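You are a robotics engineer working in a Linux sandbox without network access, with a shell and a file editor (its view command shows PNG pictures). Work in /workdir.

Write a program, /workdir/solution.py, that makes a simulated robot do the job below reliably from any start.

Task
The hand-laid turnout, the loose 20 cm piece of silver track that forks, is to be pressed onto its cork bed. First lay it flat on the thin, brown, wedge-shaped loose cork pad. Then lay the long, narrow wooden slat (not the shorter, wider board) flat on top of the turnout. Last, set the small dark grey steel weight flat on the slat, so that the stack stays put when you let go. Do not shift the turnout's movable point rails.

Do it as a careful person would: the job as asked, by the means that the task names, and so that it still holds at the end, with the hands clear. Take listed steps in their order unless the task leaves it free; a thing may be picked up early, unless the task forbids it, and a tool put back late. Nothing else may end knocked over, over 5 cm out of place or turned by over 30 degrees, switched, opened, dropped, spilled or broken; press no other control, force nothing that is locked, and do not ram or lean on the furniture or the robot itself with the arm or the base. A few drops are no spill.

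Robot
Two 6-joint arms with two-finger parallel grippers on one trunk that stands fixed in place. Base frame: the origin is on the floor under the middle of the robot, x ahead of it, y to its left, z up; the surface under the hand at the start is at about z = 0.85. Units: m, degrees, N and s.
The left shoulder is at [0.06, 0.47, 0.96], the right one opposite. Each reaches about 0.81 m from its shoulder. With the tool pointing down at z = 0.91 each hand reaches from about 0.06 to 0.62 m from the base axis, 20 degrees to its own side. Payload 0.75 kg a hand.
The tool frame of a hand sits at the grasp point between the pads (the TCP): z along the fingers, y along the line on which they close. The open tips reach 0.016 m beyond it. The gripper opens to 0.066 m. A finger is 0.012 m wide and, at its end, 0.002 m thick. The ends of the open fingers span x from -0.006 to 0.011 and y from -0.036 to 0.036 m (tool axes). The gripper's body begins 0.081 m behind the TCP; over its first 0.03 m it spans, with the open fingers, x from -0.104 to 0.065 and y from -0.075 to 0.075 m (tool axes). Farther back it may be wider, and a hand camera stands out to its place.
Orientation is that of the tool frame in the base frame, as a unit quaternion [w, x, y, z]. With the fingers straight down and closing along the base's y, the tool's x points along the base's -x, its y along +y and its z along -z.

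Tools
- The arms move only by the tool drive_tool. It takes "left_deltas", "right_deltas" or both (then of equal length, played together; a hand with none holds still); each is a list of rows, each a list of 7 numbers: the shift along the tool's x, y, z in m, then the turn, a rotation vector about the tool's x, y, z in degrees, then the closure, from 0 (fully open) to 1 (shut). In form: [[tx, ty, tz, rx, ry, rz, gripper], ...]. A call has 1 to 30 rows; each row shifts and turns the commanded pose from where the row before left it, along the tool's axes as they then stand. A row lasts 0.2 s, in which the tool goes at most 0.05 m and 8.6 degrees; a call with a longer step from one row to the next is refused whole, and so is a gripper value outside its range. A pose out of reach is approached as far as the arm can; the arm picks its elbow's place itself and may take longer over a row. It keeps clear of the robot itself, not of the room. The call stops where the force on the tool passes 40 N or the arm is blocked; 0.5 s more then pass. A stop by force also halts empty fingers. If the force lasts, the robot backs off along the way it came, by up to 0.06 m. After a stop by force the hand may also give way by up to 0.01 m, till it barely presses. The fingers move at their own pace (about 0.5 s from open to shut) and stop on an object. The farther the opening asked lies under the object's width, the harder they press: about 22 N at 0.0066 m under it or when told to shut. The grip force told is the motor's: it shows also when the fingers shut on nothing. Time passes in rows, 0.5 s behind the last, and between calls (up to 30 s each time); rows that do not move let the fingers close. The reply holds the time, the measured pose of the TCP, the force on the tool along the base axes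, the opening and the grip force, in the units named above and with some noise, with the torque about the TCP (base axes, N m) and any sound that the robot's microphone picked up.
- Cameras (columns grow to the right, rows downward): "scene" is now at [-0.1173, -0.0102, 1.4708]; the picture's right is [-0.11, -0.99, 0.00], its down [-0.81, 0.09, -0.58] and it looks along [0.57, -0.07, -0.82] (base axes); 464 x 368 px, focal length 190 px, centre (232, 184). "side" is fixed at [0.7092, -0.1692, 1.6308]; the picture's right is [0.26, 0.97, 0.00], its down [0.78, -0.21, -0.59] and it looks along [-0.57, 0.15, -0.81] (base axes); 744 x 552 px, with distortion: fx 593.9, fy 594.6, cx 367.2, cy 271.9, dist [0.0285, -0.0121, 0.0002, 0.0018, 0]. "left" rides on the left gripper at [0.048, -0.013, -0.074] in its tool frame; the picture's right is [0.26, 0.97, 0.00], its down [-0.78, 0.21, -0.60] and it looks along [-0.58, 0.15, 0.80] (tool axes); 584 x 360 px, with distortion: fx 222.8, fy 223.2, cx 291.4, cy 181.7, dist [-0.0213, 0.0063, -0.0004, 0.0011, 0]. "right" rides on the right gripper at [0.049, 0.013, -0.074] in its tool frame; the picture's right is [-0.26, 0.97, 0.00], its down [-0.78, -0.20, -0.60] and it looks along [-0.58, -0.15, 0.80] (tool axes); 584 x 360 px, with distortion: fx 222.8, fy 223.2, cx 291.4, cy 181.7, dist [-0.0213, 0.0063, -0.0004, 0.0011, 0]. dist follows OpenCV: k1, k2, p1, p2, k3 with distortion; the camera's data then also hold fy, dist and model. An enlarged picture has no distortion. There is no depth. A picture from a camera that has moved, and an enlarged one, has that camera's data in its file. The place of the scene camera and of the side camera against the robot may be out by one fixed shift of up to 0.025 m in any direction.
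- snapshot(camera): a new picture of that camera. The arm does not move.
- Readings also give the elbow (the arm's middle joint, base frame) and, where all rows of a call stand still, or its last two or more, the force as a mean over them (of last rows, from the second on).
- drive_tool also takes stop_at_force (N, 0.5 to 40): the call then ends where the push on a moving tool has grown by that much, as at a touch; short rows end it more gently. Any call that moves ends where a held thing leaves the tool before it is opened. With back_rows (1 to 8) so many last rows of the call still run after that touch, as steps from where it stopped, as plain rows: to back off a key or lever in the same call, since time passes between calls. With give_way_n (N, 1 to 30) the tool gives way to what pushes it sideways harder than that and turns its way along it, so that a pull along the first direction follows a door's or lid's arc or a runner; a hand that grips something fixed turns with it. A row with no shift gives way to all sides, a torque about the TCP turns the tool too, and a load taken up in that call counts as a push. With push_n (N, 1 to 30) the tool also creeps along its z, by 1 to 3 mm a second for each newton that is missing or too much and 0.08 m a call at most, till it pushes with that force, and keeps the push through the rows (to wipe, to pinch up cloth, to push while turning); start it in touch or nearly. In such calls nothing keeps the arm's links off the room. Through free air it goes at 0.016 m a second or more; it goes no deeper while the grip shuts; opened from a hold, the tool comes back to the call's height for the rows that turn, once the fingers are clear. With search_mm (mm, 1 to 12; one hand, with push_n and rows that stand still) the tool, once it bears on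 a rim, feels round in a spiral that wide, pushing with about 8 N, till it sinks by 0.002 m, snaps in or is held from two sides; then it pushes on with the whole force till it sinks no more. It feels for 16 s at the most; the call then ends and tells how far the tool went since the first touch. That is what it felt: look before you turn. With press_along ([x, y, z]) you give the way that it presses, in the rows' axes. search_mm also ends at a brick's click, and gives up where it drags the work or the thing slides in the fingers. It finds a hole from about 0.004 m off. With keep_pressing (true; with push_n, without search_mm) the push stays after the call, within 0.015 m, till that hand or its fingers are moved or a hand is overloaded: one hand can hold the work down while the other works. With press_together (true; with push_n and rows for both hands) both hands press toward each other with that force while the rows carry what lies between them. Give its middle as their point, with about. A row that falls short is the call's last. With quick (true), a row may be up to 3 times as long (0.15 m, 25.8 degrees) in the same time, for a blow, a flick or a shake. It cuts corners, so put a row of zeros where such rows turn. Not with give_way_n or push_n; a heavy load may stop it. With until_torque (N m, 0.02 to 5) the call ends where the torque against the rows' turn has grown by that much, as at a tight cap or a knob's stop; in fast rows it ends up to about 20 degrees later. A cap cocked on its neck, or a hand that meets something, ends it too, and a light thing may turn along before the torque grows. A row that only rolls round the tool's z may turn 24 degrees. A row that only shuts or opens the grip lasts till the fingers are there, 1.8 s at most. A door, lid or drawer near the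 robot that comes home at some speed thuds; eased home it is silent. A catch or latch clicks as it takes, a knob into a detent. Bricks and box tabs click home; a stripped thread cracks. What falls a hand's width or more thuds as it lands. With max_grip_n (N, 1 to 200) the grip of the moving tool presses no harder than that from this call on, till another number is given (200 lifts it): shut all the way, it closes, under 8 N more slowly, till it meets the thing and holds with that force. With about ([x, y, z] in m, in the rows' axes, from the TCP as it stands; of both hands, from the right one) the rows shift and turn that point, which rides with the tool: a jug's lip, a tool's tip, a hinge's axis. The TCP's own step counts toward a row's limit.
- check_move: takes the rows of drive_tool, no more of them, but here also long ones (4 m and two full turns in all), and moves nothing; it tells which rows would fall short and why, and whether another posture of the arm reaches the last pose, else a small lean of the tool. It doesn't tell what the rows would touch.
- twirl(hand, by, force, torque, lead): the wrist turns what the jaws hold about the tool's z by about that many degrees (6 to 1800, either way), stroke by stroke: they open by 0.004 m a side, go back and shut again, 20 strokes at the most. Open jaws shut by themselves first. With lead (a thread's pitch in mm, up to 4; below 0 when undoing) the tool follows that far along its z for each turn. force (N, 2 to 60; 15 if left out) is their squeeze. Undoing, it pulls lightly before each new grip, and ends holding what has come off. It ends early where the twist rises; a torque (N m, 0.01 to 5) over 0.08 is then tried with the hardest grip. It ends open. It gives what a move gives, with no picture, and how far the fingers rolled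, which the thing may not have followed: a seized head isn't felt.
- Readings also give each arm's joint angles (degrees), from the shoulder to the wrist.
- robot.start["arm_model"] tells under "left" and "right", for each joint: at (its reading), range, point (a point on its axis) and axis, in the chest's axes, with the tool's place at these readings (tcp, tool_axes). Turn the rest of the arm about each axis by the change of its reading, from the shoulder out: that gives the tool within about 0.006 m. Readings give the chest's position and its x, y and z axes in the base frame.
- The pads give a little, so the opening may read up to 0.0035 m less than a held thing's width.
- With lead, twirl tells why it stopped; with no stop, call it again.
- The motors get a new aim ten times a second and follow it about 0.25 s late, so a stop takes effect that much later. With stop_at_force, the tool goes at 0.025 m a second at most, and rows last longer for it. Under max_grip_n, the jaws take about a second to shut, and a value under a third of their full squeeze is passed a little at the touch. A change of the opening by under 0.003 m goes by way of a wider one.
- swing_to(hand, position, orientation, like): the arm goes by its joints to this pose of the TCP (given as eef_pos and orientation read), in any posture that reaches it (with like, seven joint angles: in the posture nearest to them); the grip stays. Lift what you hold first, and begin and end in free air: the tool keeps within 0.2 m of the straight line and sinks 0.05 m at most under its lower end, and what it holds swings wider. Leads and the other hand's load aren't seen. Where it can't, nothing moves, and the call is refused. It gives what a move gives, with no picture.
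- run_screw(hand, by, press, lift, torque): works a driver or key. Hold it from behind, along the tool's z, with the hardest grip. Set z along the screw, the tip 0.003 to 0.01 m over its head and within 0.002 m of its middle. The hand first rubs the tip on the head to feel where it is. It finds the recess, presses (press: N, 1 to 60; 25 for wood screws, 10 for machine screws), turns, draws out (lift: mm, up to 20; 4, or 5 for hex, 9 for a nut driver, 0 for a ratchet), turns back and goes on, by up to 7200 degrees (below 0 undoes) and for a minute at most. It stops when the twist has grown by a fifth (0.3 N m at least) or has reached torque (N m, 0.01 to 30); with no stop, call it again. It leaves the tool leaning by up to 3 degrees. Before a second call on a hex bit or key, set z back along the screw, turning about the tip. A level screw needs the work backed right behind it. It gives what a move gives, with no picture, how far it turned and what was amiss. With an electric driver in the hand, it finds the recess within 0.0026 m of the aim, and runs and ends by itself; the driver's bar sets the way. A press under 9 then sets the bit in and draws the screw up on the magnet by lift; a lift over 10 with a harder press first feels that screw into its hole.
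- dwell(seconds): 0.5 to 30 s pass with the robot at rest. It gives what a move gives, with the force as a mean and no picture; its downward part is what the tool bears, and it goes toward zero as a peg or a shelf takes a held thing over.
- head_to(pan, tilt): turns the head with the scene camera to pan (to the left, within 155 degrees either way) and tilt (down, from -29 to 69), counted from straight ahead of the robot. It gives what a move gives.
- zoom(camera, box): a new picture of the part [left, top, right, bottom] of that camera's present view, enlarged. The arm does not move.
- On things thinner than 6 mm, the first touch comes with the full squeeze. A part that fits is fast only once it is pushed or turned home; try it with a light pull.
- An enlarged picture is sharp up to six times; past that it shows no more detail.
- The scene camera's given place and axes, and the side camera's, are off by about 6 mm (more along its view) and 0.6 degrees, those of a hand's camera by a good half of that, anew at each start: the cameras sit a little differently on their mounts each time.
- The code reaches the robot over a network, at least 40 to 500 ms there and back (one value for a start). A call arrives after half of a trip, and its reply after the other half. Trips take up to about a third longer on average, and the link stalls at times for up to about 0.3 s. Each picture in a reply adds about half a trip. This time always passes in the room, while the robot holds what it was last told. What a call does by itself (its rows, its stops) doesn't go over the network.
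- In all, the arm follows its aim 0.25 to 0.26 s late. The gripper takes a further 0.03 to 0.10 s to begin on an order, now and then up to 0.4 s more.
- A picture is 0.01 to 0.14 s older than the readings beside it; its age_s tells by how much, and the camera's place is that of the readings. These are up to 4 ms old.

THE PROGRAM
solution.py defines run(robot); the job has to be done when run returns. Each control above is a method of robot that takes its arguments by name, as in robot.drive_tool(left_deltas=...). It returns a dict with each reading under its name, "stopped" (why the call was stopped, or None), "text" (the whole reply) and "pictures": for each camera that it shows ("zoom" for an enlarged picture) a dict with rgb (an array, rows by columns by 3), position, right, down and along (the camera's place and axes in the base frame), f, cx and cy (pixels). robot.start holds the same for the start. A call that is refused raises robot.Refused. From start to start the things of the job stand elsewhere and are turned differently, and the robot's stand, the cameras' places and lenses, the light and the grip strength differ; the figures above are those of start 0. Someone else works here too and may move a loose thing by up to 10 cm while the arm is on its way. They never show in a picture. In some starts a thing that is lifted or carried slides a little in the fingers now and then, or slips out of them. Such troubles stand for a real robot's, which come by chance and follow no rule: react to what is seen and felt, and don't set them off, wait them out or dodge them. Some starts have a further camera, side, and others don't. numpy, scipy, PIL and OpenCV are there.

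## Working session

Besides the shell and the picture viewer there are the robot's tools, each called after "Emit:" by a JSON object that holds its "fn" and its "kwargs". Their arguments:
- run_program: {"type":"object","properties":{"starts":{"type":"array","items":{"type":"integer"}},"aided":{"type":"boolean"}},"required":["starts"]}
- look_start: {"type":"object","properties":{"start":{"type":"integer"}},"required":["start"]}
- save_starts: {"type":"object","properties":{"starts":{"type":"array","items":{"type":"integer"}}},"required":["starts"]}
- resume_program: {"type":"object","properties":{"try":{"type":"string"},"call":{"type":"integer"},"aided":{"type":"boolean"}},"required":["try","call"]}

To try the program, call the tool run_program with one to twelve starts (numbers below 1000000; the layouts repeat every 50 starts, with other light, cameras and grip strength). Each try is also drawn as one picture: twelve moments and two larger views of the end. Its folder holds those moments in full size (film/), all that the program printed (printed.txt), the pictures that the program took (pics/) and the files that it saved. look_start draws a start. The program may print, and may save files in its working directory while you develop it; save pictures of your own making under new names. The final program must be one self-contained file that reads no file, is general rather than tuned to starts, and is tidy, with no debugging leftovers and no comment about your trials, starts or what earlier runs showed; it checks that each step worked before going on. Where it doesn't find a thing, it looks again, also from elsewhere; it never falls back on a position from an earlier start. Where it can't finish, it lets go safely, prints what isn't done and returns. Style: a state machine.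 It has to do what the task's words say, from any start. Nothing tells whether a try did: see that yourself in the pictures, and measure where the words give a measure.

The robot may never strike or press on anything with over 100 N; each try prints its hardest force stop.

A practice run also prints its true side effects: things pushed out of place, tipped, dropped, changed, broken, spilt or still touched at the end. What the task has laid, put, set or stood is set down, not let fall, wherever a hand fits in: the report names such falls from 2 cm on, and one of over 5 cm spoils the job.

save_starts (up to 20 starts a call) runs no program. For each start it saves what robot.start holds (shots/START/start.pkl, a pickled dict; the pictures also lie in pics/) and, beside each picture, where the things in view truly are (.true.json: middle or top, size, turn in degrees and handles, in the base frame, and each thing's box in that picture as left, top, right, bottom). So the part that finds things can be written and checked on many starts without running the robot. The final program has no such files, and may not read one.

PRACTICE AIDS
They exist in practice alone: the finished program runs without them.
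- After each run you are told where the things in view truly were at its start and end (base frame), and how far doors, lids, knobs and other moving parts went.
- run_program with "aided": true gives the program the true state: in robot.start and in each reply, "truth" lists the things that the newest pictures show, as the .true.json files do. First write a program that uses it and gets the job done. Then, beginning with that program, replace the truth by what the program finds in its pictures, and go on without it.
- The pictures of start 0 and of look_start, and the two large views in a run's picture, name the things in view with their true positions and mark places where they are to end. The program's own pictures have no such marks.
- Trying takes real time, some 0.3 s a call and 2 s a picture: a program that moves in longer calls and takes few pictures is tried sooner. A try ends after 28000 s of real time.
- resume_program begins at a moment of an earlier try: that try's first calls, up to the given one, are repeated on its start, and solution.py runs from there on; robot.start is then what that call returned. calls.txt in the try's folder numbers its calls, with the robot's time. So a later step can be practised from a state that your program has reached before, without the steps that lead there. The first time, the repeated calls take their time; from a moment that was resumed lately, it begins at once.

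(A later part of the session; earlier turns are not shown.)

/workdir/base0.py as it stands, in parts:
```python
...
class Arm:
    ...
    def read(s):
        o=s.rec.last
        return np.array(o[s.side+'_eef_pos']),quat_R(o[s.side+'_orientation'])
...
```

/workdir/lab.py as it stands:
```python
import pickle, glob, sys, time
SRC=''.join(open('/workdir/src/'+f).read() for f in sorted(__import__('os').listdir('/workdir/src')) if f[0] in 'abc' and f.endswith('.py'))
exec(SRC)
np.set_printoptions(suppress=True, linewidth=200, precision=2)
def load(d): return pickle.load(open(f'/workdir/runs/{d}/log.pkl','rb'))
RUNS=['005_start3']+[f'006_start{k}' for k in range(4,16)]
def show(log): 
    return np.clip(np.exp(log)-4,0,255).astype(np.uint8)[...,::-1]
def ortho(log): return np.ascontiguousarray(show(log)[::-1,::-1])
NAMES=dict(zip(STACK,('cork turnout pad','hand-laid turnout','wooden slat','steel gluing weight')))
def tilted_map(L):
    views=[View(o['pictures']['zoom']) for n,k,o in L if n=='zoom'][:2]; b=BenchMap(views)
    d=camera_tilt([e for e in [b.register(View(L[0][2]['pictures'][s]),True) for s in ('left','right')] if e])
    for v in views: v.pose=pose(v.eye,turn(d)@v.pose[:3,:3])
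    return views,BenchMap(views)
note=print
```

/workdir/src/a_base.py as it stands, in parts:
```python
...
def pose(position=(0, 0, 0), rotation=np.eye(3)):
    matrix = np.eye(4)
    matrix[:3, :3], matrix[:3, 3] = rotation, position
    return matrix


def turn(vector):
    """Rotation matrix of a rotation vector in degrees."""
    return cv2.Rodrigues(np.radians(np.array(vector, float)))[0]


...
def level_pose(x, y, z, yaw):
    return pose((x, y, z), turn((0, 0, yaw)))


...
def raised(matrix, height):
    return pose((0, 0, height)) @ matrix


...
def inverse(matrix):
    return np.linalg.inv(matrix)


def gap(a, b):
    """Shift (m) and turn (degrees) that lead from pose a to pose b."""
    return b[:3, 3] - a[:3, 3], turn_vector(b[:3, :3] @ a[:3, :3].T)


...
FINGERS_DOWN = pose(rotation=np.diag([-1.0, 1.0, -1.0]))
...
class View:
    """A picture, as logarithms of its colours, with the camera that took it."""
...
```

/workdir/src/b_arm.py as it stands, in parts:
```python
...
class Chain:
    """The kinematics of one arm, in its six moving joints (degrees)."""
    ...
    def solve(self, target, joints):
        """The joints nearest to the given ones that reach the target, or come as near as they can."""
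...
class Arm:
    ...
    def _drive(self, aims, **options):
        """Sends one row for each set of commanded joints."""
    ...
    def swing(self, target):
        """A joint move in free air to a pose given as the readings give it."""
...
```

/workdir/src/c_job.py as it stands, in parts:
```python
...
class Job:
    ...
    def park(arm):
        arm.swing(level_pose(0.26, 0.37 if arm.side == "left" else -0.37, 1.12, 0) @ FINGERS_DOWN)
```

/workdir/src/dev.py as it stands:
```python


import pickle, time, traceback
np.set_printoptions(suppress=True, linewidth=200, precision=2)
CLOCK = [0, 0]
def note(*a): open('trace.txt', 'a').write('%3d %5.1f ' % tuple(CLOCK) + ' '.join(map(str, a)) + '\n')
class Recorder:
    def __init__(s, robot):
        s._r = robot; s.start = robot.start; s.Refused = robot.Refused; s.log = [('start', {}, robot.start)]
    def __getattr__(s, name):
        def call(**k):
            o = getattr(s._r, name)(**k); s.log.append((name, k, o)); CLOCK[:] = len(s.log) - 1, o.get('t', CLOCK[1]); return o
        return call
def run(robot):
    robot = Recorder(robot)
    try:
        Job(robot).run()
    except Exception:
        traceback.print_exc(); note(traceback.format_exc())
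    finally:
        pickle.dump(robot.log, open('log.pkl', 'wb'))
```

```bash
cd /workdir && grep -n "left the tool" -l runs/009*/printed.txt; for s in 52 55; do python3 tr.py 009_start$s 0 300 look,known,searched,confirm | grep -B9 -A3 STOP | cut -c1-220; echo; done; grep -c failed runs/009*/trace.txt runs/008*/trace.txt; grep calib runs/00[89]*/trace.txt
```

```text
runs/009_start2/printed.txt
runs/009_start52/printed.txt
runs/009_start55/printed.txt
87 drive  down -2.5 [-0.68 -0.65 -1.51] [-0.14 0.08 0.01] [ 0.8 -3.5 10.3]  << T(345, 21, 851, -59.0, 90, 3)
88 drive  down -4.0 [-0.58 -0.65 -1.51] [-0.14 0.08 0.01] [ 3.2 -9.7 12.3]
97 snaps  settle [-1.18 -2.33 2.93] [ 0.3 -0.48 0.4 ]
98 drive  settle [-0.43 0.36 -0.29] [ 0.04 0.07 -0.19]
99 drive  down 2.0 [-0.6 0.16 1.26] [-0.12 -0.21 -0.02] [-4.8 10.1 3.7]
100 drive  down 0.5 [-0.24 -0.23 1.41] [ 0.13 0.21 -0.17] [-10. 17.1 0.1]
101 drive  down -1.0 [ 0.17 -0.73 1.18] [-0.07 0.05 -0.17] [ 3.2 -11.1 12.5]
109 drive   << T(346, 22, 852, -60.0, 90, 3) BLADES0.0 BAR0.0
111 drive   << T(345, 22, 852, -60.0, 89, 5)
112 drive  STOP stopped in row 2 (left hand): the held t << T(345, 22, 851, -60.0, 90, 3)
121 snaps  settle [ 0.1 -0.55 -1.32] [ 0.37 -0.84 -0.26]
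122 drive  settle [-0.51 -1.44 2.4 ] [-0.09 -0.34 0.05]
123 drive  settle [ 0.62 -0.64 0.54] [-0.26 0.34 -0.07]

66 drive  settle [ 0.65 -0.81 0.24] [-0.03 -0.05 0.23]
67 drive  settle [0.31 0.77 2.43] [-0.16 -0.25 -0.44]
68 drive  settle [ 0.24 -0.21 0.43] [-0.14 0.19 0.12]
69 drive  down 2.0 [0.41 1.3 2.77] [ 0.47 -0.32 -0.14] [-4.1 -7. 1.6]
70 drive  down 0.5 [-0.36 -1.27 1.69] [-0.32 -0.06 -0.02] [-2.8 -4.8 2.8]
71 drive  down -1.0 [0.03 1.52 0.16] [ 0.48 -0.1 -0.04] [-1.7 -1.5 4.7]
72 drive  down -2.5 [0.02 1.02 0.05] [ 0.37 -0.09 -0.03] [2.9 5. 6.3]
80 drive   << T(361, -60, 852, -94.0, 90, 4) BLADES1.1 BAR0.0016
82 drive   << T(360, -61, 851, -94.0, 90, 3)
83 drive  STOP stopped in row 1 (right hand): the held  <<
92 snaps  settle [-0.25 -1.22 0.21] [-0.26 0.14 0.27]
93 drive  settle [0.09 1.56 1.07] [ 0.29 -0.23 -0.07]
94 drive  settle [-0.45 -3.09 -1.8 ] [-0.36 0.37 -0.08]

runs/009_start105/trace.txt:0
runs/009_start2/trace.txt:0
runs/009_start52/trace.txt:0
runs/009_start55/trace.txt:0
runs/008_start2/trace.txt:0
runs/008_start5/trace.txt:0
runs/008_start52/trace.txt:0
runs/008_start55/trace.txt:0
runs/008_start2/trace.txt:  6   4.6 calibrated [True, True] [0.4  0.31 0.  ] 1.0
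runs/008_start5/trace.txt:  6   4.8 calibrated [True, True] [0.06 0.29 0.  ] 1.01
runs/008_start52/trace.txt:  6   4.9 calibrated [False, True] [0.01 0.13 0.  ] 1.005
runs/008_start55/trace.txt:  6   4.9 calibrated [True, True] [-0.5   0.04  0.  ] 1.005
runs/009_start105/trace.txt:  6   4.5 calibrated [True, True] [-0.11  0.36  0.  ] 0.99
runs/009_start2/trace.txt:  6   4.4 calibrated [True, True] [0.4  0.29 0.  ] 1.0
runs/009_start52/trace.txt:  6   4.7 calibrated [False, True] [-0.    0.14  0.  ] 1.005
runs/009_start55/trace.txt:  6   4.8 calibrated [True, True] [-0.5   0.04  0.  ] 1.005
```

```bash
cd /workdir && cat > jl.py <<'E'
exec(open('lab.py').read())
def joints_log(d):
    """per drive call: (index, side, aims(list per row), joints before, joints after, reply, kwargs)"""
    L=load(d); S=L[0][2]; out=[]
    ch={s:Chain(S['arm_model'][s],pose(S['chest position'],np.array(S['chest axes']).T)) for s in ('left','right')}
    def rd(o,s):
        w,x,y,z=o[s+'_orientation']; P=pose(o[s+'_eef_pos'],Rotation.from_quat([x,y,z,w]).as_matrix())
        return P,ch[s].solve(P,np.array(o[s+'_joint angles'])[Chain.JOINTS])
    cmd={};J={};A={}
    for s in ch: cmd[s],J[s]=rd(S,s); A[s]=J[s]
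    for i,(n,k,o) in enumerate(L):
        if n=='swing_to':
            s=k['hand']; w,x,y,z=k['orientation']; cmd[s]=pose(k['position'],Rotation.from_quat([x,y,z,w]).as_matrix()); _,J[s]=rd(o,s); A[s]=ch[s].solve(cmd[s],J[s])
        if n=='drive_tool':
            s='left' if 'left_deltas' in k else 'right'; aims=[A[s]]
            for r in k[s+'_deltas']:
                cmd[s]=cmd[s]@pose(r[:3],turn(r[3:6])); aims.append(ch[s].solve(cmd[s],aims[-1]))
            P,j=rd(o,s); out.append((i,s,np.array(aims),J[s],j,o,k,P)); J[s]=j; A[s]=aims[-1]
            if o['stopped']: cmd[s]=P; A[s]=j
    return out
if __name__=='__main__':
    lo,hi=int(sys.argv[2]),int(sys.argv[3])
    for i,s,aims,j0,j1,o,k,P in joints_log(sys.argv[1]):
        if lo<=i<=hi: print(i,s[0],len(aims)-1,'t%.1f'%o['t'],'daim',aims[-1]-aims[0],'dq',j1-j0,'lag',j1-aims[-1],'q',np.round(j1).astype(int))
E
python3 jl.py 009_start2 7 54;  python3 jl.py 009_start2 77 88
```

```text
7 r 11 t17.9 daim [ 33.55  51.44 -30.53   0.34 -21.33  38.58] dq [ 33.42  50.53 -30.15   0.22 -20.96  38.27] lag [-0.05  0.48  0.25 -0.02  0.09 -0.22] q [60 27 72  0 81 65]
9 r 7 t20.7 daim [ -0.31   3.6    9.49  -0.3  -12.93   0.  ] dq [ -0.09   3.53   8.7   -0.42 -12.44   0.45] lag [ 0.17  0.41 -0.55 -0.13  0.58  0.24] q [60 31 81  0 68 65]
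11 r 2 t22.4 daim [-0.    0.08  0.34  0.   -0.34 -0.43] dq [-0.    0.05  0.47  0.22 -0.42 -0.54] lag [ 0.17  0.37 -0.42  0.09  0.51  0.13] q [60 31 81  0 68 65]
12 r 3 t23.6 daim [ 0.    0.41  0.31 -0.15 -0.7  -0.  ] dq [-0.01  0.12  0.77 -0.05 -1.04  0.01] lag [0.17 0.09 0.04 0.18 0.17 0.14] q [60 31 82  0 67 65]
13 r 2 t24.6 daim [ 0.    0.12 -0.72 -0.    0.28  0.  ] dq [-0.    0.22 -0.09 -0.12  0.08 -0.07] lag [ 0.16  0.19  0.67  0.07 -0.03  0.06] q [60 31 82  0 67 65]
14 r 2 t25.6 daim [-0.    0.12  0.1   0.   -0.72  0.45] dq [-0.02  0.05 -0.07  0.06 -0.08  0.18] lag [ 0.14  0.12  0.5   0.12  0.6  -0.21] q [60 31 82  0 67 65]
15 r 3 t26.7 daim [ 0.    0.12  0.   -0.   -0.22  0.  ] dq [-0.02  0.04 -0.12 -0.    0.07 -0.02] lag [ 0.12  0.05  0.38  0.13  0.9  -0.23] q [60 31 82  0 67 65]
16 r 1 t27.7 daim [0. 0. 0. 0. 0. 0.] dq [-0.05  0.03 -0.03 -0.06  0.1   0.09] lag [ 0.07  0.08  0.35  0.07  1.   -0.14] q [60 31 82  0 67 65]
17 r 1 t33.3 daim [0. 0. 0. 0. 0. 0.] dq [-0.03  0.04 -0.03  0.06 -0.11 -0.05] lag [ 0.04  0.12  0.32  0.13  0.89 -0.19] q [60 32 82  0 67 65]
18 r 1 t34.1 daim [0. 0. 0. 0. 0. 0.] dq [0. 0. 0. 0. 0. 0.] lag [ 0.04  0.12  0.32  0.13  0.89 -0.19] q [60 32 82  0 67 65]
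19 r 1 t34.9 daim [0. 0. 0. 0. 0. 0.] dq [-0.   -0.    0.    0.   -0.    0.11] lag [ 0.04  0.12  0.32  0.13  0.89 -0.08] q [60 32 82  0 67 65]
20 r 1 t35.6 daim [0. 0. 0. 0. 0. 0.] dq [0. 0. 0. 0. 0. 0.] lag [ 0.04  0.12  0.32  0.13  0.89 -0.08] q [60 32 82  0 67 65]
21 r 1 t36.4 daim [0. 0. 0. 0. 0. 0.] dq [0. 0. 0. 0. 0. 0.] lag [ 0.04  0.12  0.32  0.13  0.89 -0.08] q [60 32 82  0 67 65]
22 r 1 t37.2 daim [0. 0. 0. 0. 0. 0.] dq [-0. -0.  0. -0.  0. -0.] lag [ 0.04  0.12  0.32  0.13  0.89 -0.08] q [60 32 82  0 67 65]
23 r 1 t38.5 daim [0. 0. 0. 0. 0. 0.] dq [ 0.04 -0.07  0.07 -0.32 -0.92  0.05] lag [ 0.08  0.05  0.39 -0.19 -0.03 -0.03] q [60 31 82  0 66 65]
25 r 4 t40.7 daim [ 0.   -4.56 -2.45 -0.    4.5  -0.  ] dq [ 0.02 -2.02 -1.96  0.    4.24 -0.  ] lag [ 0.09  2.59  0.88 -0.19 -0.29 -0.03] q [60 29 80  0 70 65]
26 r 5 t41.5 daim [ 0.31  3.59  3.6   0.   -4.73 -0.  ] dq [-0.04 -0.06 -0.03  0.05  0.24 -0.05] lag [-0.25 -1.05 -2.75 -0.14  4.68 -0.08] q [60 29 80  0 70 65]
27 r 1 t42.9 daim [0. 0. 0. 0. 0. 0.] dq [-0.    0.05 -0.19 -0.    0.39 -0.  ] lag [-0.    0.05 -0.19 -0.    0.39 -0.  ] q [60 29 80  0 71 65]
28 r 6 t44.7 daim [  0.    -6.16 -12.58  -0.    15.83   0.  ] dq [  0.02  -4.79 -11.76  -0.07  14.96   0.07] lag [ 0.02  1.42  0.62 -0.07 -0.47  0.07] q [60 25 68  0 86 65]
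32 r 11 t51.3 daim [ 32.19  52.42 -32.75  -0.09 -20.03  39.39] dq [ 31.89  50.57 -31.06  -0.1  -20.05  39.34] lag [-0.07 -0.43  1.45  0.05 -0.07  0.08] q [59 28 71  0 82 66]
34 r 8 t55.1 daim [ -0.31   4.65   9.67   0.   -13.49  -0.26] dq [ -0.22   5.58   7.63   0.04 -12.8   -0.34] lag [ 0.03  0.5  -0.59  0.09  0.62 -0.  ] q [58 33 79  0 69 66]
36 r 2 t56.8 daim [ 0.2  -1.98  0.   -0.   -0.    0.  ] dq [ 0.2   0.    0.21 -0.27 -0.21  0.41] lag [ 0.02  2.49 -0.38 -0.18  0.41  0.41] q [59 33 79  0 69 66]
37 r 2 t57.8 daim [-0.24 -0.7  -1.87  0.37  0.77 -0.43] dq [-0.16 -0.76 -0.33  0.35 -0.03 -0.86] lag [ 0.1   2.42  1.16 -0.2  -0.39 -0.02] q [59 32 79  0 69 65]
38 r 2 t58.9 daim [0.18 2.23 1.8  0.   0.2  0.44] dq [-0.02  0.03  1.08  0.18  0.52  0.37] lag [-0.1   0.23  0.44 -0.02 -0.07 -0.09] q [59 32 80  0 69 66]
39 r 2 t60.0 daim [ 0.09  0.   -1.7  -0.28 -1.01  0.  ] dq [ 0.09  0.19 -1.6  -0.44 -0.75  0.36] lag [-0.1   0.41  0.55 -0.19  0.19  0.27] q [59 33 78  0 69 66]
40 r 1 t61.9 daim [0. 0. 0. 0. 0. 0.] dq [-0.    0.15 -0.21  0.11  0.11 -0.04] lag [-0.1   0.57  0.34 -0.08  0.3   0.23] q [59 33 78  0 69 66]
41 r 6 t63.7 daim [  0.    -6.19 -10.73  -0.    15.09   0.  ] dq [  0.13  -3.92 -10.52  -0.    14.7   -0.11] lag [ 0.02  2.84  0.55 -0.08 -0.09  0.11] q [59 29 68  0 83 66]
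45 r 11 t70.4 daim [ 30.6   54.08 -35.2    0.32 -19.31  37.63] dq [ 30.56  53.23 -34.86   0.37 -19.09  37.96] lag [ 0.15  0.55  0.26  0.04 -0.07  0.28] q [57 30 68  0 83 64]
47 r 8 t73.8 daim [ -0.26   3.51   9.33  -0.35 -13.17  -0.15] dq [ -0.39   3.35   8.61   0.05 -12.46  -0.49] lag [ 0.01  0.38 -0.46  0.44  0.63 -0.05] q [57 34 76  0 70 64]
49 r 2 t75.5 daim [ 0.11  0.19  0.5  -0.25 -0.25  0.16] dq [ 0.03  0.04  1.1  -0.51 -0.76 -0.02] lag [-0.07  0.24  0.15  0.18  0.12 -0.24] q [57 34 77  0 69 64]
50 r 2 t76.5 daim [ 0.08  0.14 -0.82  0.6   0.71  0.18] dq [ 0.07  0.12 -0.24  0.26  0.4   0.55] lag [-0.08  0.21  0.73 -0.16 -0.19  0.14] q [57 34 77  0 70 64]
51 r 2 t77.5 daim [ 0.   -0.   -0.36 -0.    0.11 -0.51] dq [ 0.04  0.11 -0.28 -0.    0.17 -0.19] lag [-0.04  0.32  0.81 -0.16 -0.14  0.46] q [57 34 77  0 70 64]
52 r 2 t78.5 daim [-0.   -2.61 -0.09  0.    0.   -0.18] dq [-0.    0.06 -0.68  0.01  0.36 -0.35] lag [-0.04  2.99  0.22 -0.15  0.22  0.3 ] q [57 34 76  0 70 64]
53 r 4 t79.9 daim [ 0.    2.99  1.23 -0.   -1.21  0.44] dq [ 0.02  0.27  0.76  0.17 -1.08 -0.27] lag [-0.02  0.27 -0.25  0.02  0.36 -0.41] q [57 34 77  0 69 64]
54 r 2 t80.9 daim [-0.22  0.11  0.11 -0.45 -0.22 -0.  ] dq [-0.01  0.15  0.16 -0.33 -0.23  0.23] lag [ 0.19  0.31 -0.2   0.13  0.35 -0.18] q [57 34 77  0 69 64]
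77 r 11 t111.5 daim [ 32.19  53.88 -33.96   0.31 -19.9   41.87] dq [ 31.8   52.23 -32.06   0.38 -20.14  41.26] lag [-0.21 -0.19  1.67  0.07 -0.45 -0.31] q [59 29 70  0 82 68]
79 r 7 t114.7 daim [  0.07   3.9    8.83  -0.37 -12.56  -0.  ] dq [  0.13   4.     7.5   -0.36 -12.07   0.29] lag [-0.14 -0.09  0.34  0.09  0.04 -0.02] q [59 33 78  0 70 68]
81 r 2 t116.6 daim [-0.    0.08 -1.26 -0.    0.   -0.74] dq [ 0.15  0.23 -0.33 -0.   -0.41 -0.43] lag [ 0.    0.06  1.27  0.09 -0.37  0.28] q [59 33 77  0 69 68]
82 r 2 t117.6 daim [-0.32 -3.17  0.    0.    0.53 -0.  ] dq [ 0.02 -0.92 -0.15 -0.22  0.46 -0.02] lag [ 0.34  2.31  1.11 -0.13 -0.44  0.26] q [59 33 77  0 70 68]
83 r 2 t118.5 daim [-0.19  3.05  1.01  0.28 -0.    0.  ] dq [-0.41  0.39  0.85  0.21 -0.11 -0.26] lag [ 0.11 -0.34  0.95 -0.19 -0.55  0.  ] q [58 33 78  0 69 68]
84 r 2 t119.5 daim [ 0.55  0.3  -0.99  0.    0.1   0.68] dq [ 0.29  0.76 -1.12 -0.05  0.71  0.66] lag [-0.14  0.12  0.82 -0.24  0.06 -0.01] q [59 34 77  0 70 68]
85 r 3 t120.7 daim [-0.39 -2.47  1.36  0.   -1.35 -0.63] dq [ 0.01  0.01  0.29 -0.   -0.81 -0.57] lag [ 0.26  2.59 -0.24 -0.24  0.61  0.05] q [59 34 77  0 69 68]
86 r 3 t121.9 daim [-0.    2.65  0.11  0.   -0.22  0.41] dq [-0.07  0.28  0.23  0.22 -0.66  0.2 ] lag [ 0.19  0.22 -0.12 -0.02  0.17 -0.17] q [59 34 78  0 69 68]
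87 r 2 t122.9 daim [ 0.   -2.42  0.11 -0.42 -0.22  0.  ] dq [ 0.02  0.03 -0.06 -0.16  0.07  0.31] lag [ 0.21  2.67 -0.29  0.23  0.46  0.14] q [59 34 77  0 69 68]
88 r 3 t124.1 daim [-0.   -0.    0.11  0.   -0.22 -0.41] dq [-0.1  -0.15  0.23 -0.   -0.33 -0.1 ] lag [ 0.11  2.52 -0.16  0.23  0.35  0.46] q [59 34 78  0 68 68]
```

```bash
cd /workdir && cat > t19.py <<'E'
__name__='x'; exec(open('jl.py').read())
import glob,os
for d in sorted(os.path.basename(p) for p in glob.glob('runs/00[789]_*')):
    R=joints_log(d)
    for side in ('left','right'):
        A=[(aims,j0,j1,P) for i,s,aims,j0,j1,o,k,P in R if s==side and not o['stopped'] and np.abs(aims[-1]-aims[0]).max()>0.01]
        if len(A)<15: continue
        line=f'{d:13s}{side[0]} n={len(A):3d} '
        for j in range(6):
            for sg in (1,-1):
                v=[]
                for aims,j0,j1,P in A:
                    tail=aims[-1,j]-aims[max(0,len(aims)-4),j]
                    if sg*tail>0.3 and sg*(j1-j0)[j]>0.3 and P[2,3]>0.865: v.append((j1-aims[-1])[j])
                line+=(' %5.2f±%.2f'%(np.median(v),np.std(v)) if len(v)>3 else ' '*11)
            line+=' |'
        print(line)
E
python3 t19.py; python3 jl.py 009_start105 7 22
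```

```text
007_start0   l n= 21                        |  0.51±0.21            |             0.78±0.50 |                       | -0.35±0.46            |             0.21±0.25 |
007_start0   r n= 34                        |  0.23±0.12  2.30±0.46 | -0.01±0.28  0.85±0.42 |                       | -0.32±0.24  0.12±0.30 |             0.15±0.22 |
007_start2   l n= 22                        |  0.46±0.15            | -0.01±0.10  0.47±0.48 |                       | -0.15±0.25  0.09±0.10 |             0.07±0.11 |
007_start2   r n= 80  -0.12±0.13  0.14±0.26 |  0.12±0.23  2.29±0.50 |  0.08±0.35  0.64±0.36 |                       | -0.04±0.34  0.06±0.18 | -0.14±0.33  0.13±0.35 |
007_start5   l n= 44              0.05±0.15 |  0.00±0.69  2.70±0.25 |  0.33±0.62  1.00±0.32 | -0.15±0.15            | -0.21±0.25 -0.11±0.34 |             0.07±0.27 |
007_start5   r n= 28                        |  0.20±0.20  2.30±0.53 | -0.31±0.15  0.96±0.72 |                       | -0.39±0.39  0.31±0.21 | -0.12±0.21  0.14±0.22 |
007_start6   r n= 45  -0.07±0.10            |  0.29±0.23  2.51±0.59 | -0.02±0.31  0.75±0.35 |             0.08±0.13 | -0.38±0.29  0.21±0.19 | -0.09±0.17  0.22±0.18 |
008_start2   r n=103  -0.18±0.10            |  0.27±0.40  2.77±0.53 |  0.22±0.54  0.90±0.74 |                       | -0.34±0.46  0.10±0.39 | -0.17±0.16            |
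008_start5   r n= 31                        |  0.32±0.22  2.58±0.67 | -0.17±0.28  0.94±0.39 |                       | -0.16±0.27  0.27±0.25 |                       |
008_start52  r n= 88  -0.20±0.11            |  0.16±0.44  2.82±0.47 | -0.14±0.48  0.78±1.76 |                       | -0.08±3.23  0.30±0.37 | -0.10±2.78  0.14±0.14 |
008_start55  r n=116  -0.09±0.13            |  0.33±0.28  2.73±0.37 | -0.08±0.31  0.62±0.54 |                       | -0.07±0.29  0.26±0.29 | -0.20±0.16  0.04±0.07 |
009_start105 r n=117  -0.11±0.10            |  0.27±0.17  2.57±0.24 |  0.02±0.27  0.73±0.34 |                       | -0.07±0.23  0.22±0.21 | -0.21±0.18  0.11±0.15 |
009_start2   r n= 98  -0.08±0.11            |  0.20±0.35  2.57±0.57 |  0.02±0.47  0.82±0.48 | -0.11±0.08  0.12±0.06 | -0.19±0.26  0.11±0.41 | -0.09±0.17  0.13±0.09 |
009_start52  l n= 82  -0.18±0.13            |  0.28±0.33  2.77±0.20 | -0.09±0.30  0.79±0.59 |             0.08±0.12 | -0.05±0.30  0.32±0.32 | -0.13±0.17  0.12±0.08 |
009_start52  r n= 16                        |  0.19±0.09            |             0.74±0.31 |                       |             0.19±0.33 |                       |
009_start55  r n=124  -0.22±0.11            |  0.24±0.24  2.51±0.35 |  0.00±0.23  0.76±0.50 |                       | -0.27±0.25  0.18±0.29 | -0.26±0.18  0.14±0.17 |
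7 r 10 t18.4 daim [ 34.21  51.78 -31.23  -1.86 -20.12  35.04] dq [ 33.61  50.79 -30.65  -1.5  -19.57  34.23] lag [-0.33  0.27  0.41  0.21  0.19 -0.46] q [60 28 72 -2 82 61]
9 r 7 t20.9 daim [  0.09   4.35   8.39  -0.   -12.25   0.16] dq [  0.37   4.35   7.41  -0.13 -11.64   0.86] lag [-0.05  0.26 -0.57  0.08  0.8   0.23] q [61 32 79 -2 70 62]
11 r 2 t22.4 daim [-0.39  0.    0.55  0.   -0.58 -0.47] dq [-0.09 -0.02  1.17 -0.13 -1.21 -0.47] lag [ 0.25  0.24  0.05 -0.05  0.17  0.23] q [61 32 80 -2 69 62]
12 r 2 t23.4 daim [-0.13 -0.   -1.    0.19  0.53  0.  ] dq [-0.09  0.07 -0.39  0.    0.32 -0.1 ] lag [ 0.29  0.31  0.66 -0.24 -0.04  0.13] q [61 32 80 -2 70 61]
13 r 3 t24.6 daim [-0.    0.38  0.98  0.14 -0.95  0.  ] dq [-0.09  0.21  0.16  0.05 -0.48 -0.09] lag [ 0.2   0.14 -0.15 -0.32  0.44  0.03] q [61 32 80 -2 69 61]
14 r 2 t25.5 daim [ 0.58  0.11  0.11  0.   -0.22  0.7 ] dq [ 0.21  0.16  0.29  0.22 -0.33  0.59] lag [-0.17  0.19  0.03 -0.1   0.33 -0.07] q [61 32 80 -2 69 62]
15 r 2 t26.5 daim [-0.62  0.12 -0.   -0.45 -0.22 -0.69] dq [-0.04  0.    0.03  0.05 -0.15 -0.74] lag [ 0.4   0.08  0.06  0.4   0.4  -0.12] q [61 32 80 -2 69 61]
16 r 3 t27.7 daim [-0.    0.12  0.    0.   -0.22  0.69] dq [ 0.01  0.02 -0.03  0.    0.01  0.01] lag [ 0.41 -0.02  0.04  0.4   0.64 -0.81] q [61 32 80 -2 69 61]
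17 r 1 t28.6 daim [0. 0. 0. 0. 0. 0.] dq [-0.04  0.01  0.01  0.02 -0.26  0.53] lag [ 0.36 -0.02  0.04  0.42  0.37 -0.28] q [61 32 80 -2 68 62]
18 r 1 t34.2 daim [0. 0. 0. 0. 0. 0.] dq [ 0.   -0.02  0.04 -0.11 -0.07  0.16] lag [ 0.37 -0.04  0.08  0.31  0.3  -0.12] q [61 32 80 -2 68 62]
19 r 1 t34.9 daim [0. 0. 0. 0. 0. 0.] dq [-0.  0. -0.  0.  0. -0.] lag [ 0.37 -0.04  0.08  0.31  0.3  -0.12] q [61 32 80 -2 68 62]
20 r 1 t35.7 daim [0. 0. 0. 0. 0. 0.] dq [0. 0. 0. 0. 0. 0.] lag [ 0.37 -0.04  0.08  0.31  0.3  -0.12] q [61 32 80 -2 68 62]
21 r 1 t36.5 daim [0. 0. 0. 0. 0. 0.] dq [0. 0. 0. 0. 0. 0.] lag [ 0.37 -0.04  0.08  0.31  0.3  -0.12] q [61 32 80 -2 68 62]
22 r 1 t37.2 daim [0. 0. 0. 0. 0. 0.] dq [0. 0. 0. 0. 0. 0.] lag [ 0.37 -0.04  0.08  0.31  0.3  -0.12] q [61 32 80 -2 68 62]
```

```bash
cd /workdir && cat > t20.py <<'E'
__name__='x'; exec(open('jl.py').read())
for d in ('009_start105','009_start2'):
    L=load(d); R={r[0]:r for r in joints_log(d)}; S=L[0][2]
    print(L[8][2].keys(), L[8][2]['text'][:300], L[7][2].keys(), L[7][2]['text'][:600])
    for i,(n,k,o) in enumerate(L[:70]):
        if n=='snapshot' and i-1 in R:
            _,s,aims,j0,j1,o0,k0,P=R[i-1]
            w,x,y,z=S[s+'_orientation']; T0=pose(S[s+'_eef_pos'],Rotation.from_quat([x,y,z,w]).as_matrix()); M=inverse(T0)@View(S['pictures'][s]).pose
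            g=gap(P,View(o['pictures'][s]).pose@inverse(M)); print(i,g[0]*1e3,g[1],o['pictures'][s].get('age_s'),o.get('t',0)-o0['t'])
E
python3 t20.py
```

```text
dict_keys(['stopped', 'text', 'taken', 'truth', 'pictures']) taken dict_keys(['stopped', 'text', 't', 'left_eef_pos', 'left_orientation', 'left_ft_force', 'left_torque', 'left_gripper_width', 'left_grasp_force', 'left_joint angles', 'left_elbow', 'right_eef_pos', 'right_orientation', 'right_ft_force', 'right_torque', 'right_gripper_width', 'right_grasp_force', 'right_joint angles', 'right_elbow', "right joints allow a turn about the tool's z of", 'chest position', 'chest axes', 'head pan, tilt', 'truth', 'pictures']) t: 18.4
left_eef_pos: [0.2616, 0.369, 1.1147]
left_orientation: [-0.009, 0.001, 1.0, 0.005]
left_ft_force: [5.1, -3.8, 1.8]
left_torque: [-0.12, -0.05, 0.0]
left_gripper_width: 0.0659
left_grasp_force: 0.1
left_joint angles: [26.7, -23.5, 0.0, 102.8, -0.1, 102.0, 26.5]
left_elbow: [0.0006, 0.4997, 1.2613]
right_eef_pos: [0.3032, -0.0524, 0.9502]
right_orientation: [0.007, 0.004, 1.0, -0.017]
right_ft_force: [-10.3, -17.7, -5.8]
right_torque: [0.39, -0.19, 0.02]
right_gripper_width: 0.0338
right_grasp_force: 0.0
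right_joint angles: [60.5, 27.5, 0.0, 71.8, -1.6, 81.9, 61.1]
right_elbow: [0.1543,
8 [-0.02 -0.33  0.17] [ 0.14 -0.04 -0.01] 0.14 -18.4
10 [ 0.1  -0.25  0.07] [0.08 0.02 0.11] 0.118 -20.9
25 [ 0.01 -0.37  0.05] [ 0.02 -0.07  0.06] 0.141 -39.3
38 [ 0.16 -0.2   0.1 ] [0.01 0.04 0.03] 0.136 -56.3
40 [ 0.06 -0.59  0.04] [ 0.11 -0.09  0.06] 0.112 -59.0
50 [ 0.42 -0.29  0.11] [ 0.03 -0.02  0.01] 0.122 -71.7
63 [ 0.43 -0.24  0.2 ] [ 0.1  -0.05  0.1 ] 0.112 -88.2
65 [ 0.05 -0.19 -0.11] [0.16 0.02 0.04] 0.135 -91.1
dict_keys(['stopped', 'text', 'taken', 'truth', 'pictures']) taken dict_keys(['stopped', 'text', 't', 'left_eef_pos', 'left_orientation', 'left_ft_force', 'left_torque', 'left_gripper_width', 'left_grasp_force', 'left_joint angles', 'left_elbow', 'right_eef_pos', 'right_orientation', 'right_ft_force', 'right_torque', 'right_gripper_width', 'right_grasp_force', 'right_joint angles', 'right_elbow', "right joints allow a turn about the tool's z of", 'chest position', 'chest axes', 'head pan, tilt', 'truth', 'pictures']) t: 17.9
left_eef_pos: [0.2624, 0.3685, 1.1148]
left_orientation: [-0.009, -0.001, 1.0, 0.004]
left_ft_force: [6.7, -3.1, 2.1]
left_torque: [-0.04, -0.06, 0.02]
left_gripper_width: 0.0662
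left_grasp_force: 0.1
left_joint angles: [26.6, -23.4, 0.0, 102.7, 0.0, 101.9, 26.6]
left_elbow: [0.0034, 0.4954, 1.258]
right_eef_pos: [0.3014, -0.0488, 0.9485]
right_orientation: [-0.004, 0.043, 0.999, -0.002]
right_ft_force: [-8.3, -17.2, -4.2]
right_torque: [0.3, -0.08, 0.0]
right_gripper_width: 0.034
right_grasp_force: 0.1
right_joint angles: [60.0, 27.4, 0.0, 72.3, 0.3, 80.7, 64.9]
right_elbow: [0.1561, 
8 [-0.17 -0.18  0.46] [ 0.01  0.   -0.04] 0.128 -17.9
10 [-0.04  0.03  0.42] [-0.    0.03 -0.01] 0.112 -20.7
24 [-0.01 -0.12  0.07] [-0.01  0.09 -0.11] 0.117 -38.5
33 [0.01 0.01 0.55] [-0.12  0.05  0.01] 0.128 -51.3
35 [ 0.   -0.11  0.31] [-0.07 -0.02 -0.04] 0.109 -55.1
46 [-0.05  0.26  0.6 ] [-0.09  0.09  0.04] 0.113 -70.4
48 [-0.02 -0.17  0.18] [-0.09 -0.06  0.05] 0.119 -73.8
65 [0.16 0.17 0.39] [-0.1  -0.02 -0.02] 0.126 -94.2
```

```bash
cd /workdir && cat > t21.py <<'E'
__name__='x'; exec(open('jl.py').read())
import glob,os
D=[]
for d in sorted(os.path.basename(p) for p in glob.glob('runs/00[79]_*')):
    for i,s,aims,j0,j1,o,k,P in joints_log(d):
        if not o['stopped']: D.append((d,i,s,aims,j0,j1,P,o))
pickle.dump([x[:7] for x in D],open('jl.pkl','wb'))
for j in (5,3,0):
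    print('joint',j)
    rows=[]
    for d,i,s,aims,j0,j1,P,o in D:
        da=aims[-1]-aims[0]
        if np.abs(aims[:,j]-aims[0,j]).max()<0.03 and np.abs(da).max()>0.03 and P[2,3]>0.868: rows.append((np.abs(da).max(),(j1-j0)[j],(j0-aims[0])[j],(j1-aims[-1])[j],len(aims)-1))
    rows=np.array(rows)
    for lo,hi in ((0,0.5),(0.5,1.2),(1.2,3.5),(3.5,50)):
        r=rows[(rows[:,0]>lo)&(rows[:,0]<=hi)]
        if len(r)>2: print(lo,hi,len(r),'dq std',r[:,1].std().round(2),'lag before',r[:,2].std().round(2),'after',r[:,3].std().round(2),'corr',np.corrcoef(r[:,2],r[:,3])[0,1].round(2),np.sort(r[:,1]).round(1)[::max(1,len(r)//15)])
E
python3 t21.py
```

```text
joint 5
0 0.5 34 dq std 0.15 lag before 0.32 after 0.3 corr 0.88 [-0.2 -0.1 -0.1 -0.  -0.  -0.   0.   0.   0.   0.   0.   0.1  0.1  0.1  0.2  0.2  0.3]
0.5 1.2 27 dq std 0.18 lag before 0.24 after 0.22 corr 0.69 [-0.6 -0.5 -0.3 -0.2 -0.1 -0.1 -0.1 -0.1 -0.1 -0.1 -0.1 -0.  -0.   0.   0.   0.   0.   0.1  0.1  0.1  0.1  0.1  0.1  0.2  0.2  0.2  0.3]
1.2 3.5 35 dq std 0.18 lag before 0.23 after 0.18 corr 0.63 [-0.4 -0.3 -0.2 -0.1 -0.1 -0.1 -0.1 -0.  -0.  -0.  -0.  -0.   0.1  0.1  0.1  0.1  0.3  0.4]
3.5 50 119 dq std 0.24 lag before 0.21 after 0.18 corr 0.25 [-0.7 -0.4 -0.2 -0.1 -0.1 -0.1 -0.  -0.   0.   0.1  0.1  0.1  0.1  0.2  0.2  0.3  0.5]
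joint 3
0 0.5 32 dq std 0.08 lag before 0.24 after 0.25 corr 0.94 [-0.1 -0.1 -0.1 -0.1 -0.  -0.  -0.  -0.  -0.  -0.   0.   0.   0.   0.1  0.1  0.1]
0.5 1.2 27 dq std 0.12 lag before 0.12 after 0.16 corr 0.67 [-0.2 -0.1 -0.1 -0.1 -0.1 -0.1 -0.1 -0.  -0.  -0.  -0.  -0.  -0.  -0.  -0.   0.   0.   0.   0.   0.   0.   0.1  0.1  0.1  0.1  0.2  0.4]
1.2 3.5 62 dq std 0.15 lag before 0.15 after 0.11 corr 0.34 [-0.4 -0.2 -0.2 -0.1 -0.1 -0.1 -0.  -0.  -0.   0.   0.   0.1  0.1  0.1  0.2  0.3]
3.5 50 137 dq std 0.16 lag before 0.16 after 0.1 corr 0.32 [-0.7 -0.2 -0.1 -0.1 -0.1 -0.1 -0.1 -0.  -0.   0.   0.   0.1  0.1  0.1  0.2  0.3]
joint 0
0 0.5 28 dq std 0.04 lag before 0.17 after 0.16 corr 0.97 [-0.1 -0.1 -0.1 -0.  -0.  -0.  -0.  -0.  -0.  -0.  -0.  -0.  -0.  -0.  -0.  -0.   0.   0.   0.   0.   0.   0.   0.   0.   0.1  0.1  0.1  0.1]
0.5 1.2 26 dq std 0.04 lag before 0.15 after 0.13 corr 0.98 [-0.1 -0.1 -0.  -0.  -0.  -0.  -0.  -0.  -0.  -0.  -0.   0.   0.   0.   0.   0.   0.   0.   0.   0.   0.   0.   0.   0.   0.1  0.1]
1.2 3.5 34 dq std 0.08 lag before 0.15 after 0.11 corr 0.86 [-0.1 -0.1 -0.1 -0.1 -0.1 -0.  -0.  -0.  -0.   0.   0.   0.   0.   0.1  0.1  0.1  0.1]
3.5 50 106 dq std 0.11 lag before 0.14 after 0.11 corr 0.59 [-0.2 -0.1 -0.1 -0.  -0.  -0.   0.   0.   0.   0.   0.   0.1  0.1  0.1  0.2  0.6]
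```

```bash
cd /workdir && cat > src/x_ident.py <<'E'

class Exp(Job):
    def run(self):
        arm=self.arms[1]; self.park(self.arms[0]); rec=[]
        for xy in ((0.31,-0.06),(0.42,-0.12)):
            top=level_pose(*xy,0.985,0)@FINGERS_DOWN
            for step,n in ((0.5,4),(1,2),(1,6),(1.5,1),(3,1),(3,3),(0.3,10),(10,2)):
                arm.swing(top); z=0
                def go(dz,n):
                    nonlocal z
                    aims=[]
                    for k in range(n):
                        z+=dz; aims.append(arm.chain.solve(raised(top,z),aims[-1] if aims else arm.aim))
                    j0=arm.joints; arm._drive(aims+aims[-1:]); return arm.joints-arm.aim
                go(-0.012,3)
                reps=int(min(8,42/(step*n)))
                lags=np.array([go(-step/1000,n) for _ in range(reps)])
                rec.append((xy,step,n,lags))
                print(xy[0],'down %.1fx%d'%(step,n),'mean',lags.mean(0)[[1,2,4]],'std',lags.std(0))
            for step,n in ((1,4),(3,2)):
                arm.swing(raised(top,-0.06)); z=-0.06; go(0.012,3)
                lags=np.array([go(step/1000,n) for _ in range(6)])
                print(xy[0],'up %.1fx%d'%(step,n),'mean',lags.mean(0)[[1,2,4]],'std',lags.std(0))
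Job=Exp
E
cat src/a_base.py src/a_shapes.py src/b_arm.py src/c_job.py src/dev.py src/x_ident.py > solution.py; python3 -c "import solution"
```

```text
(no output)
```

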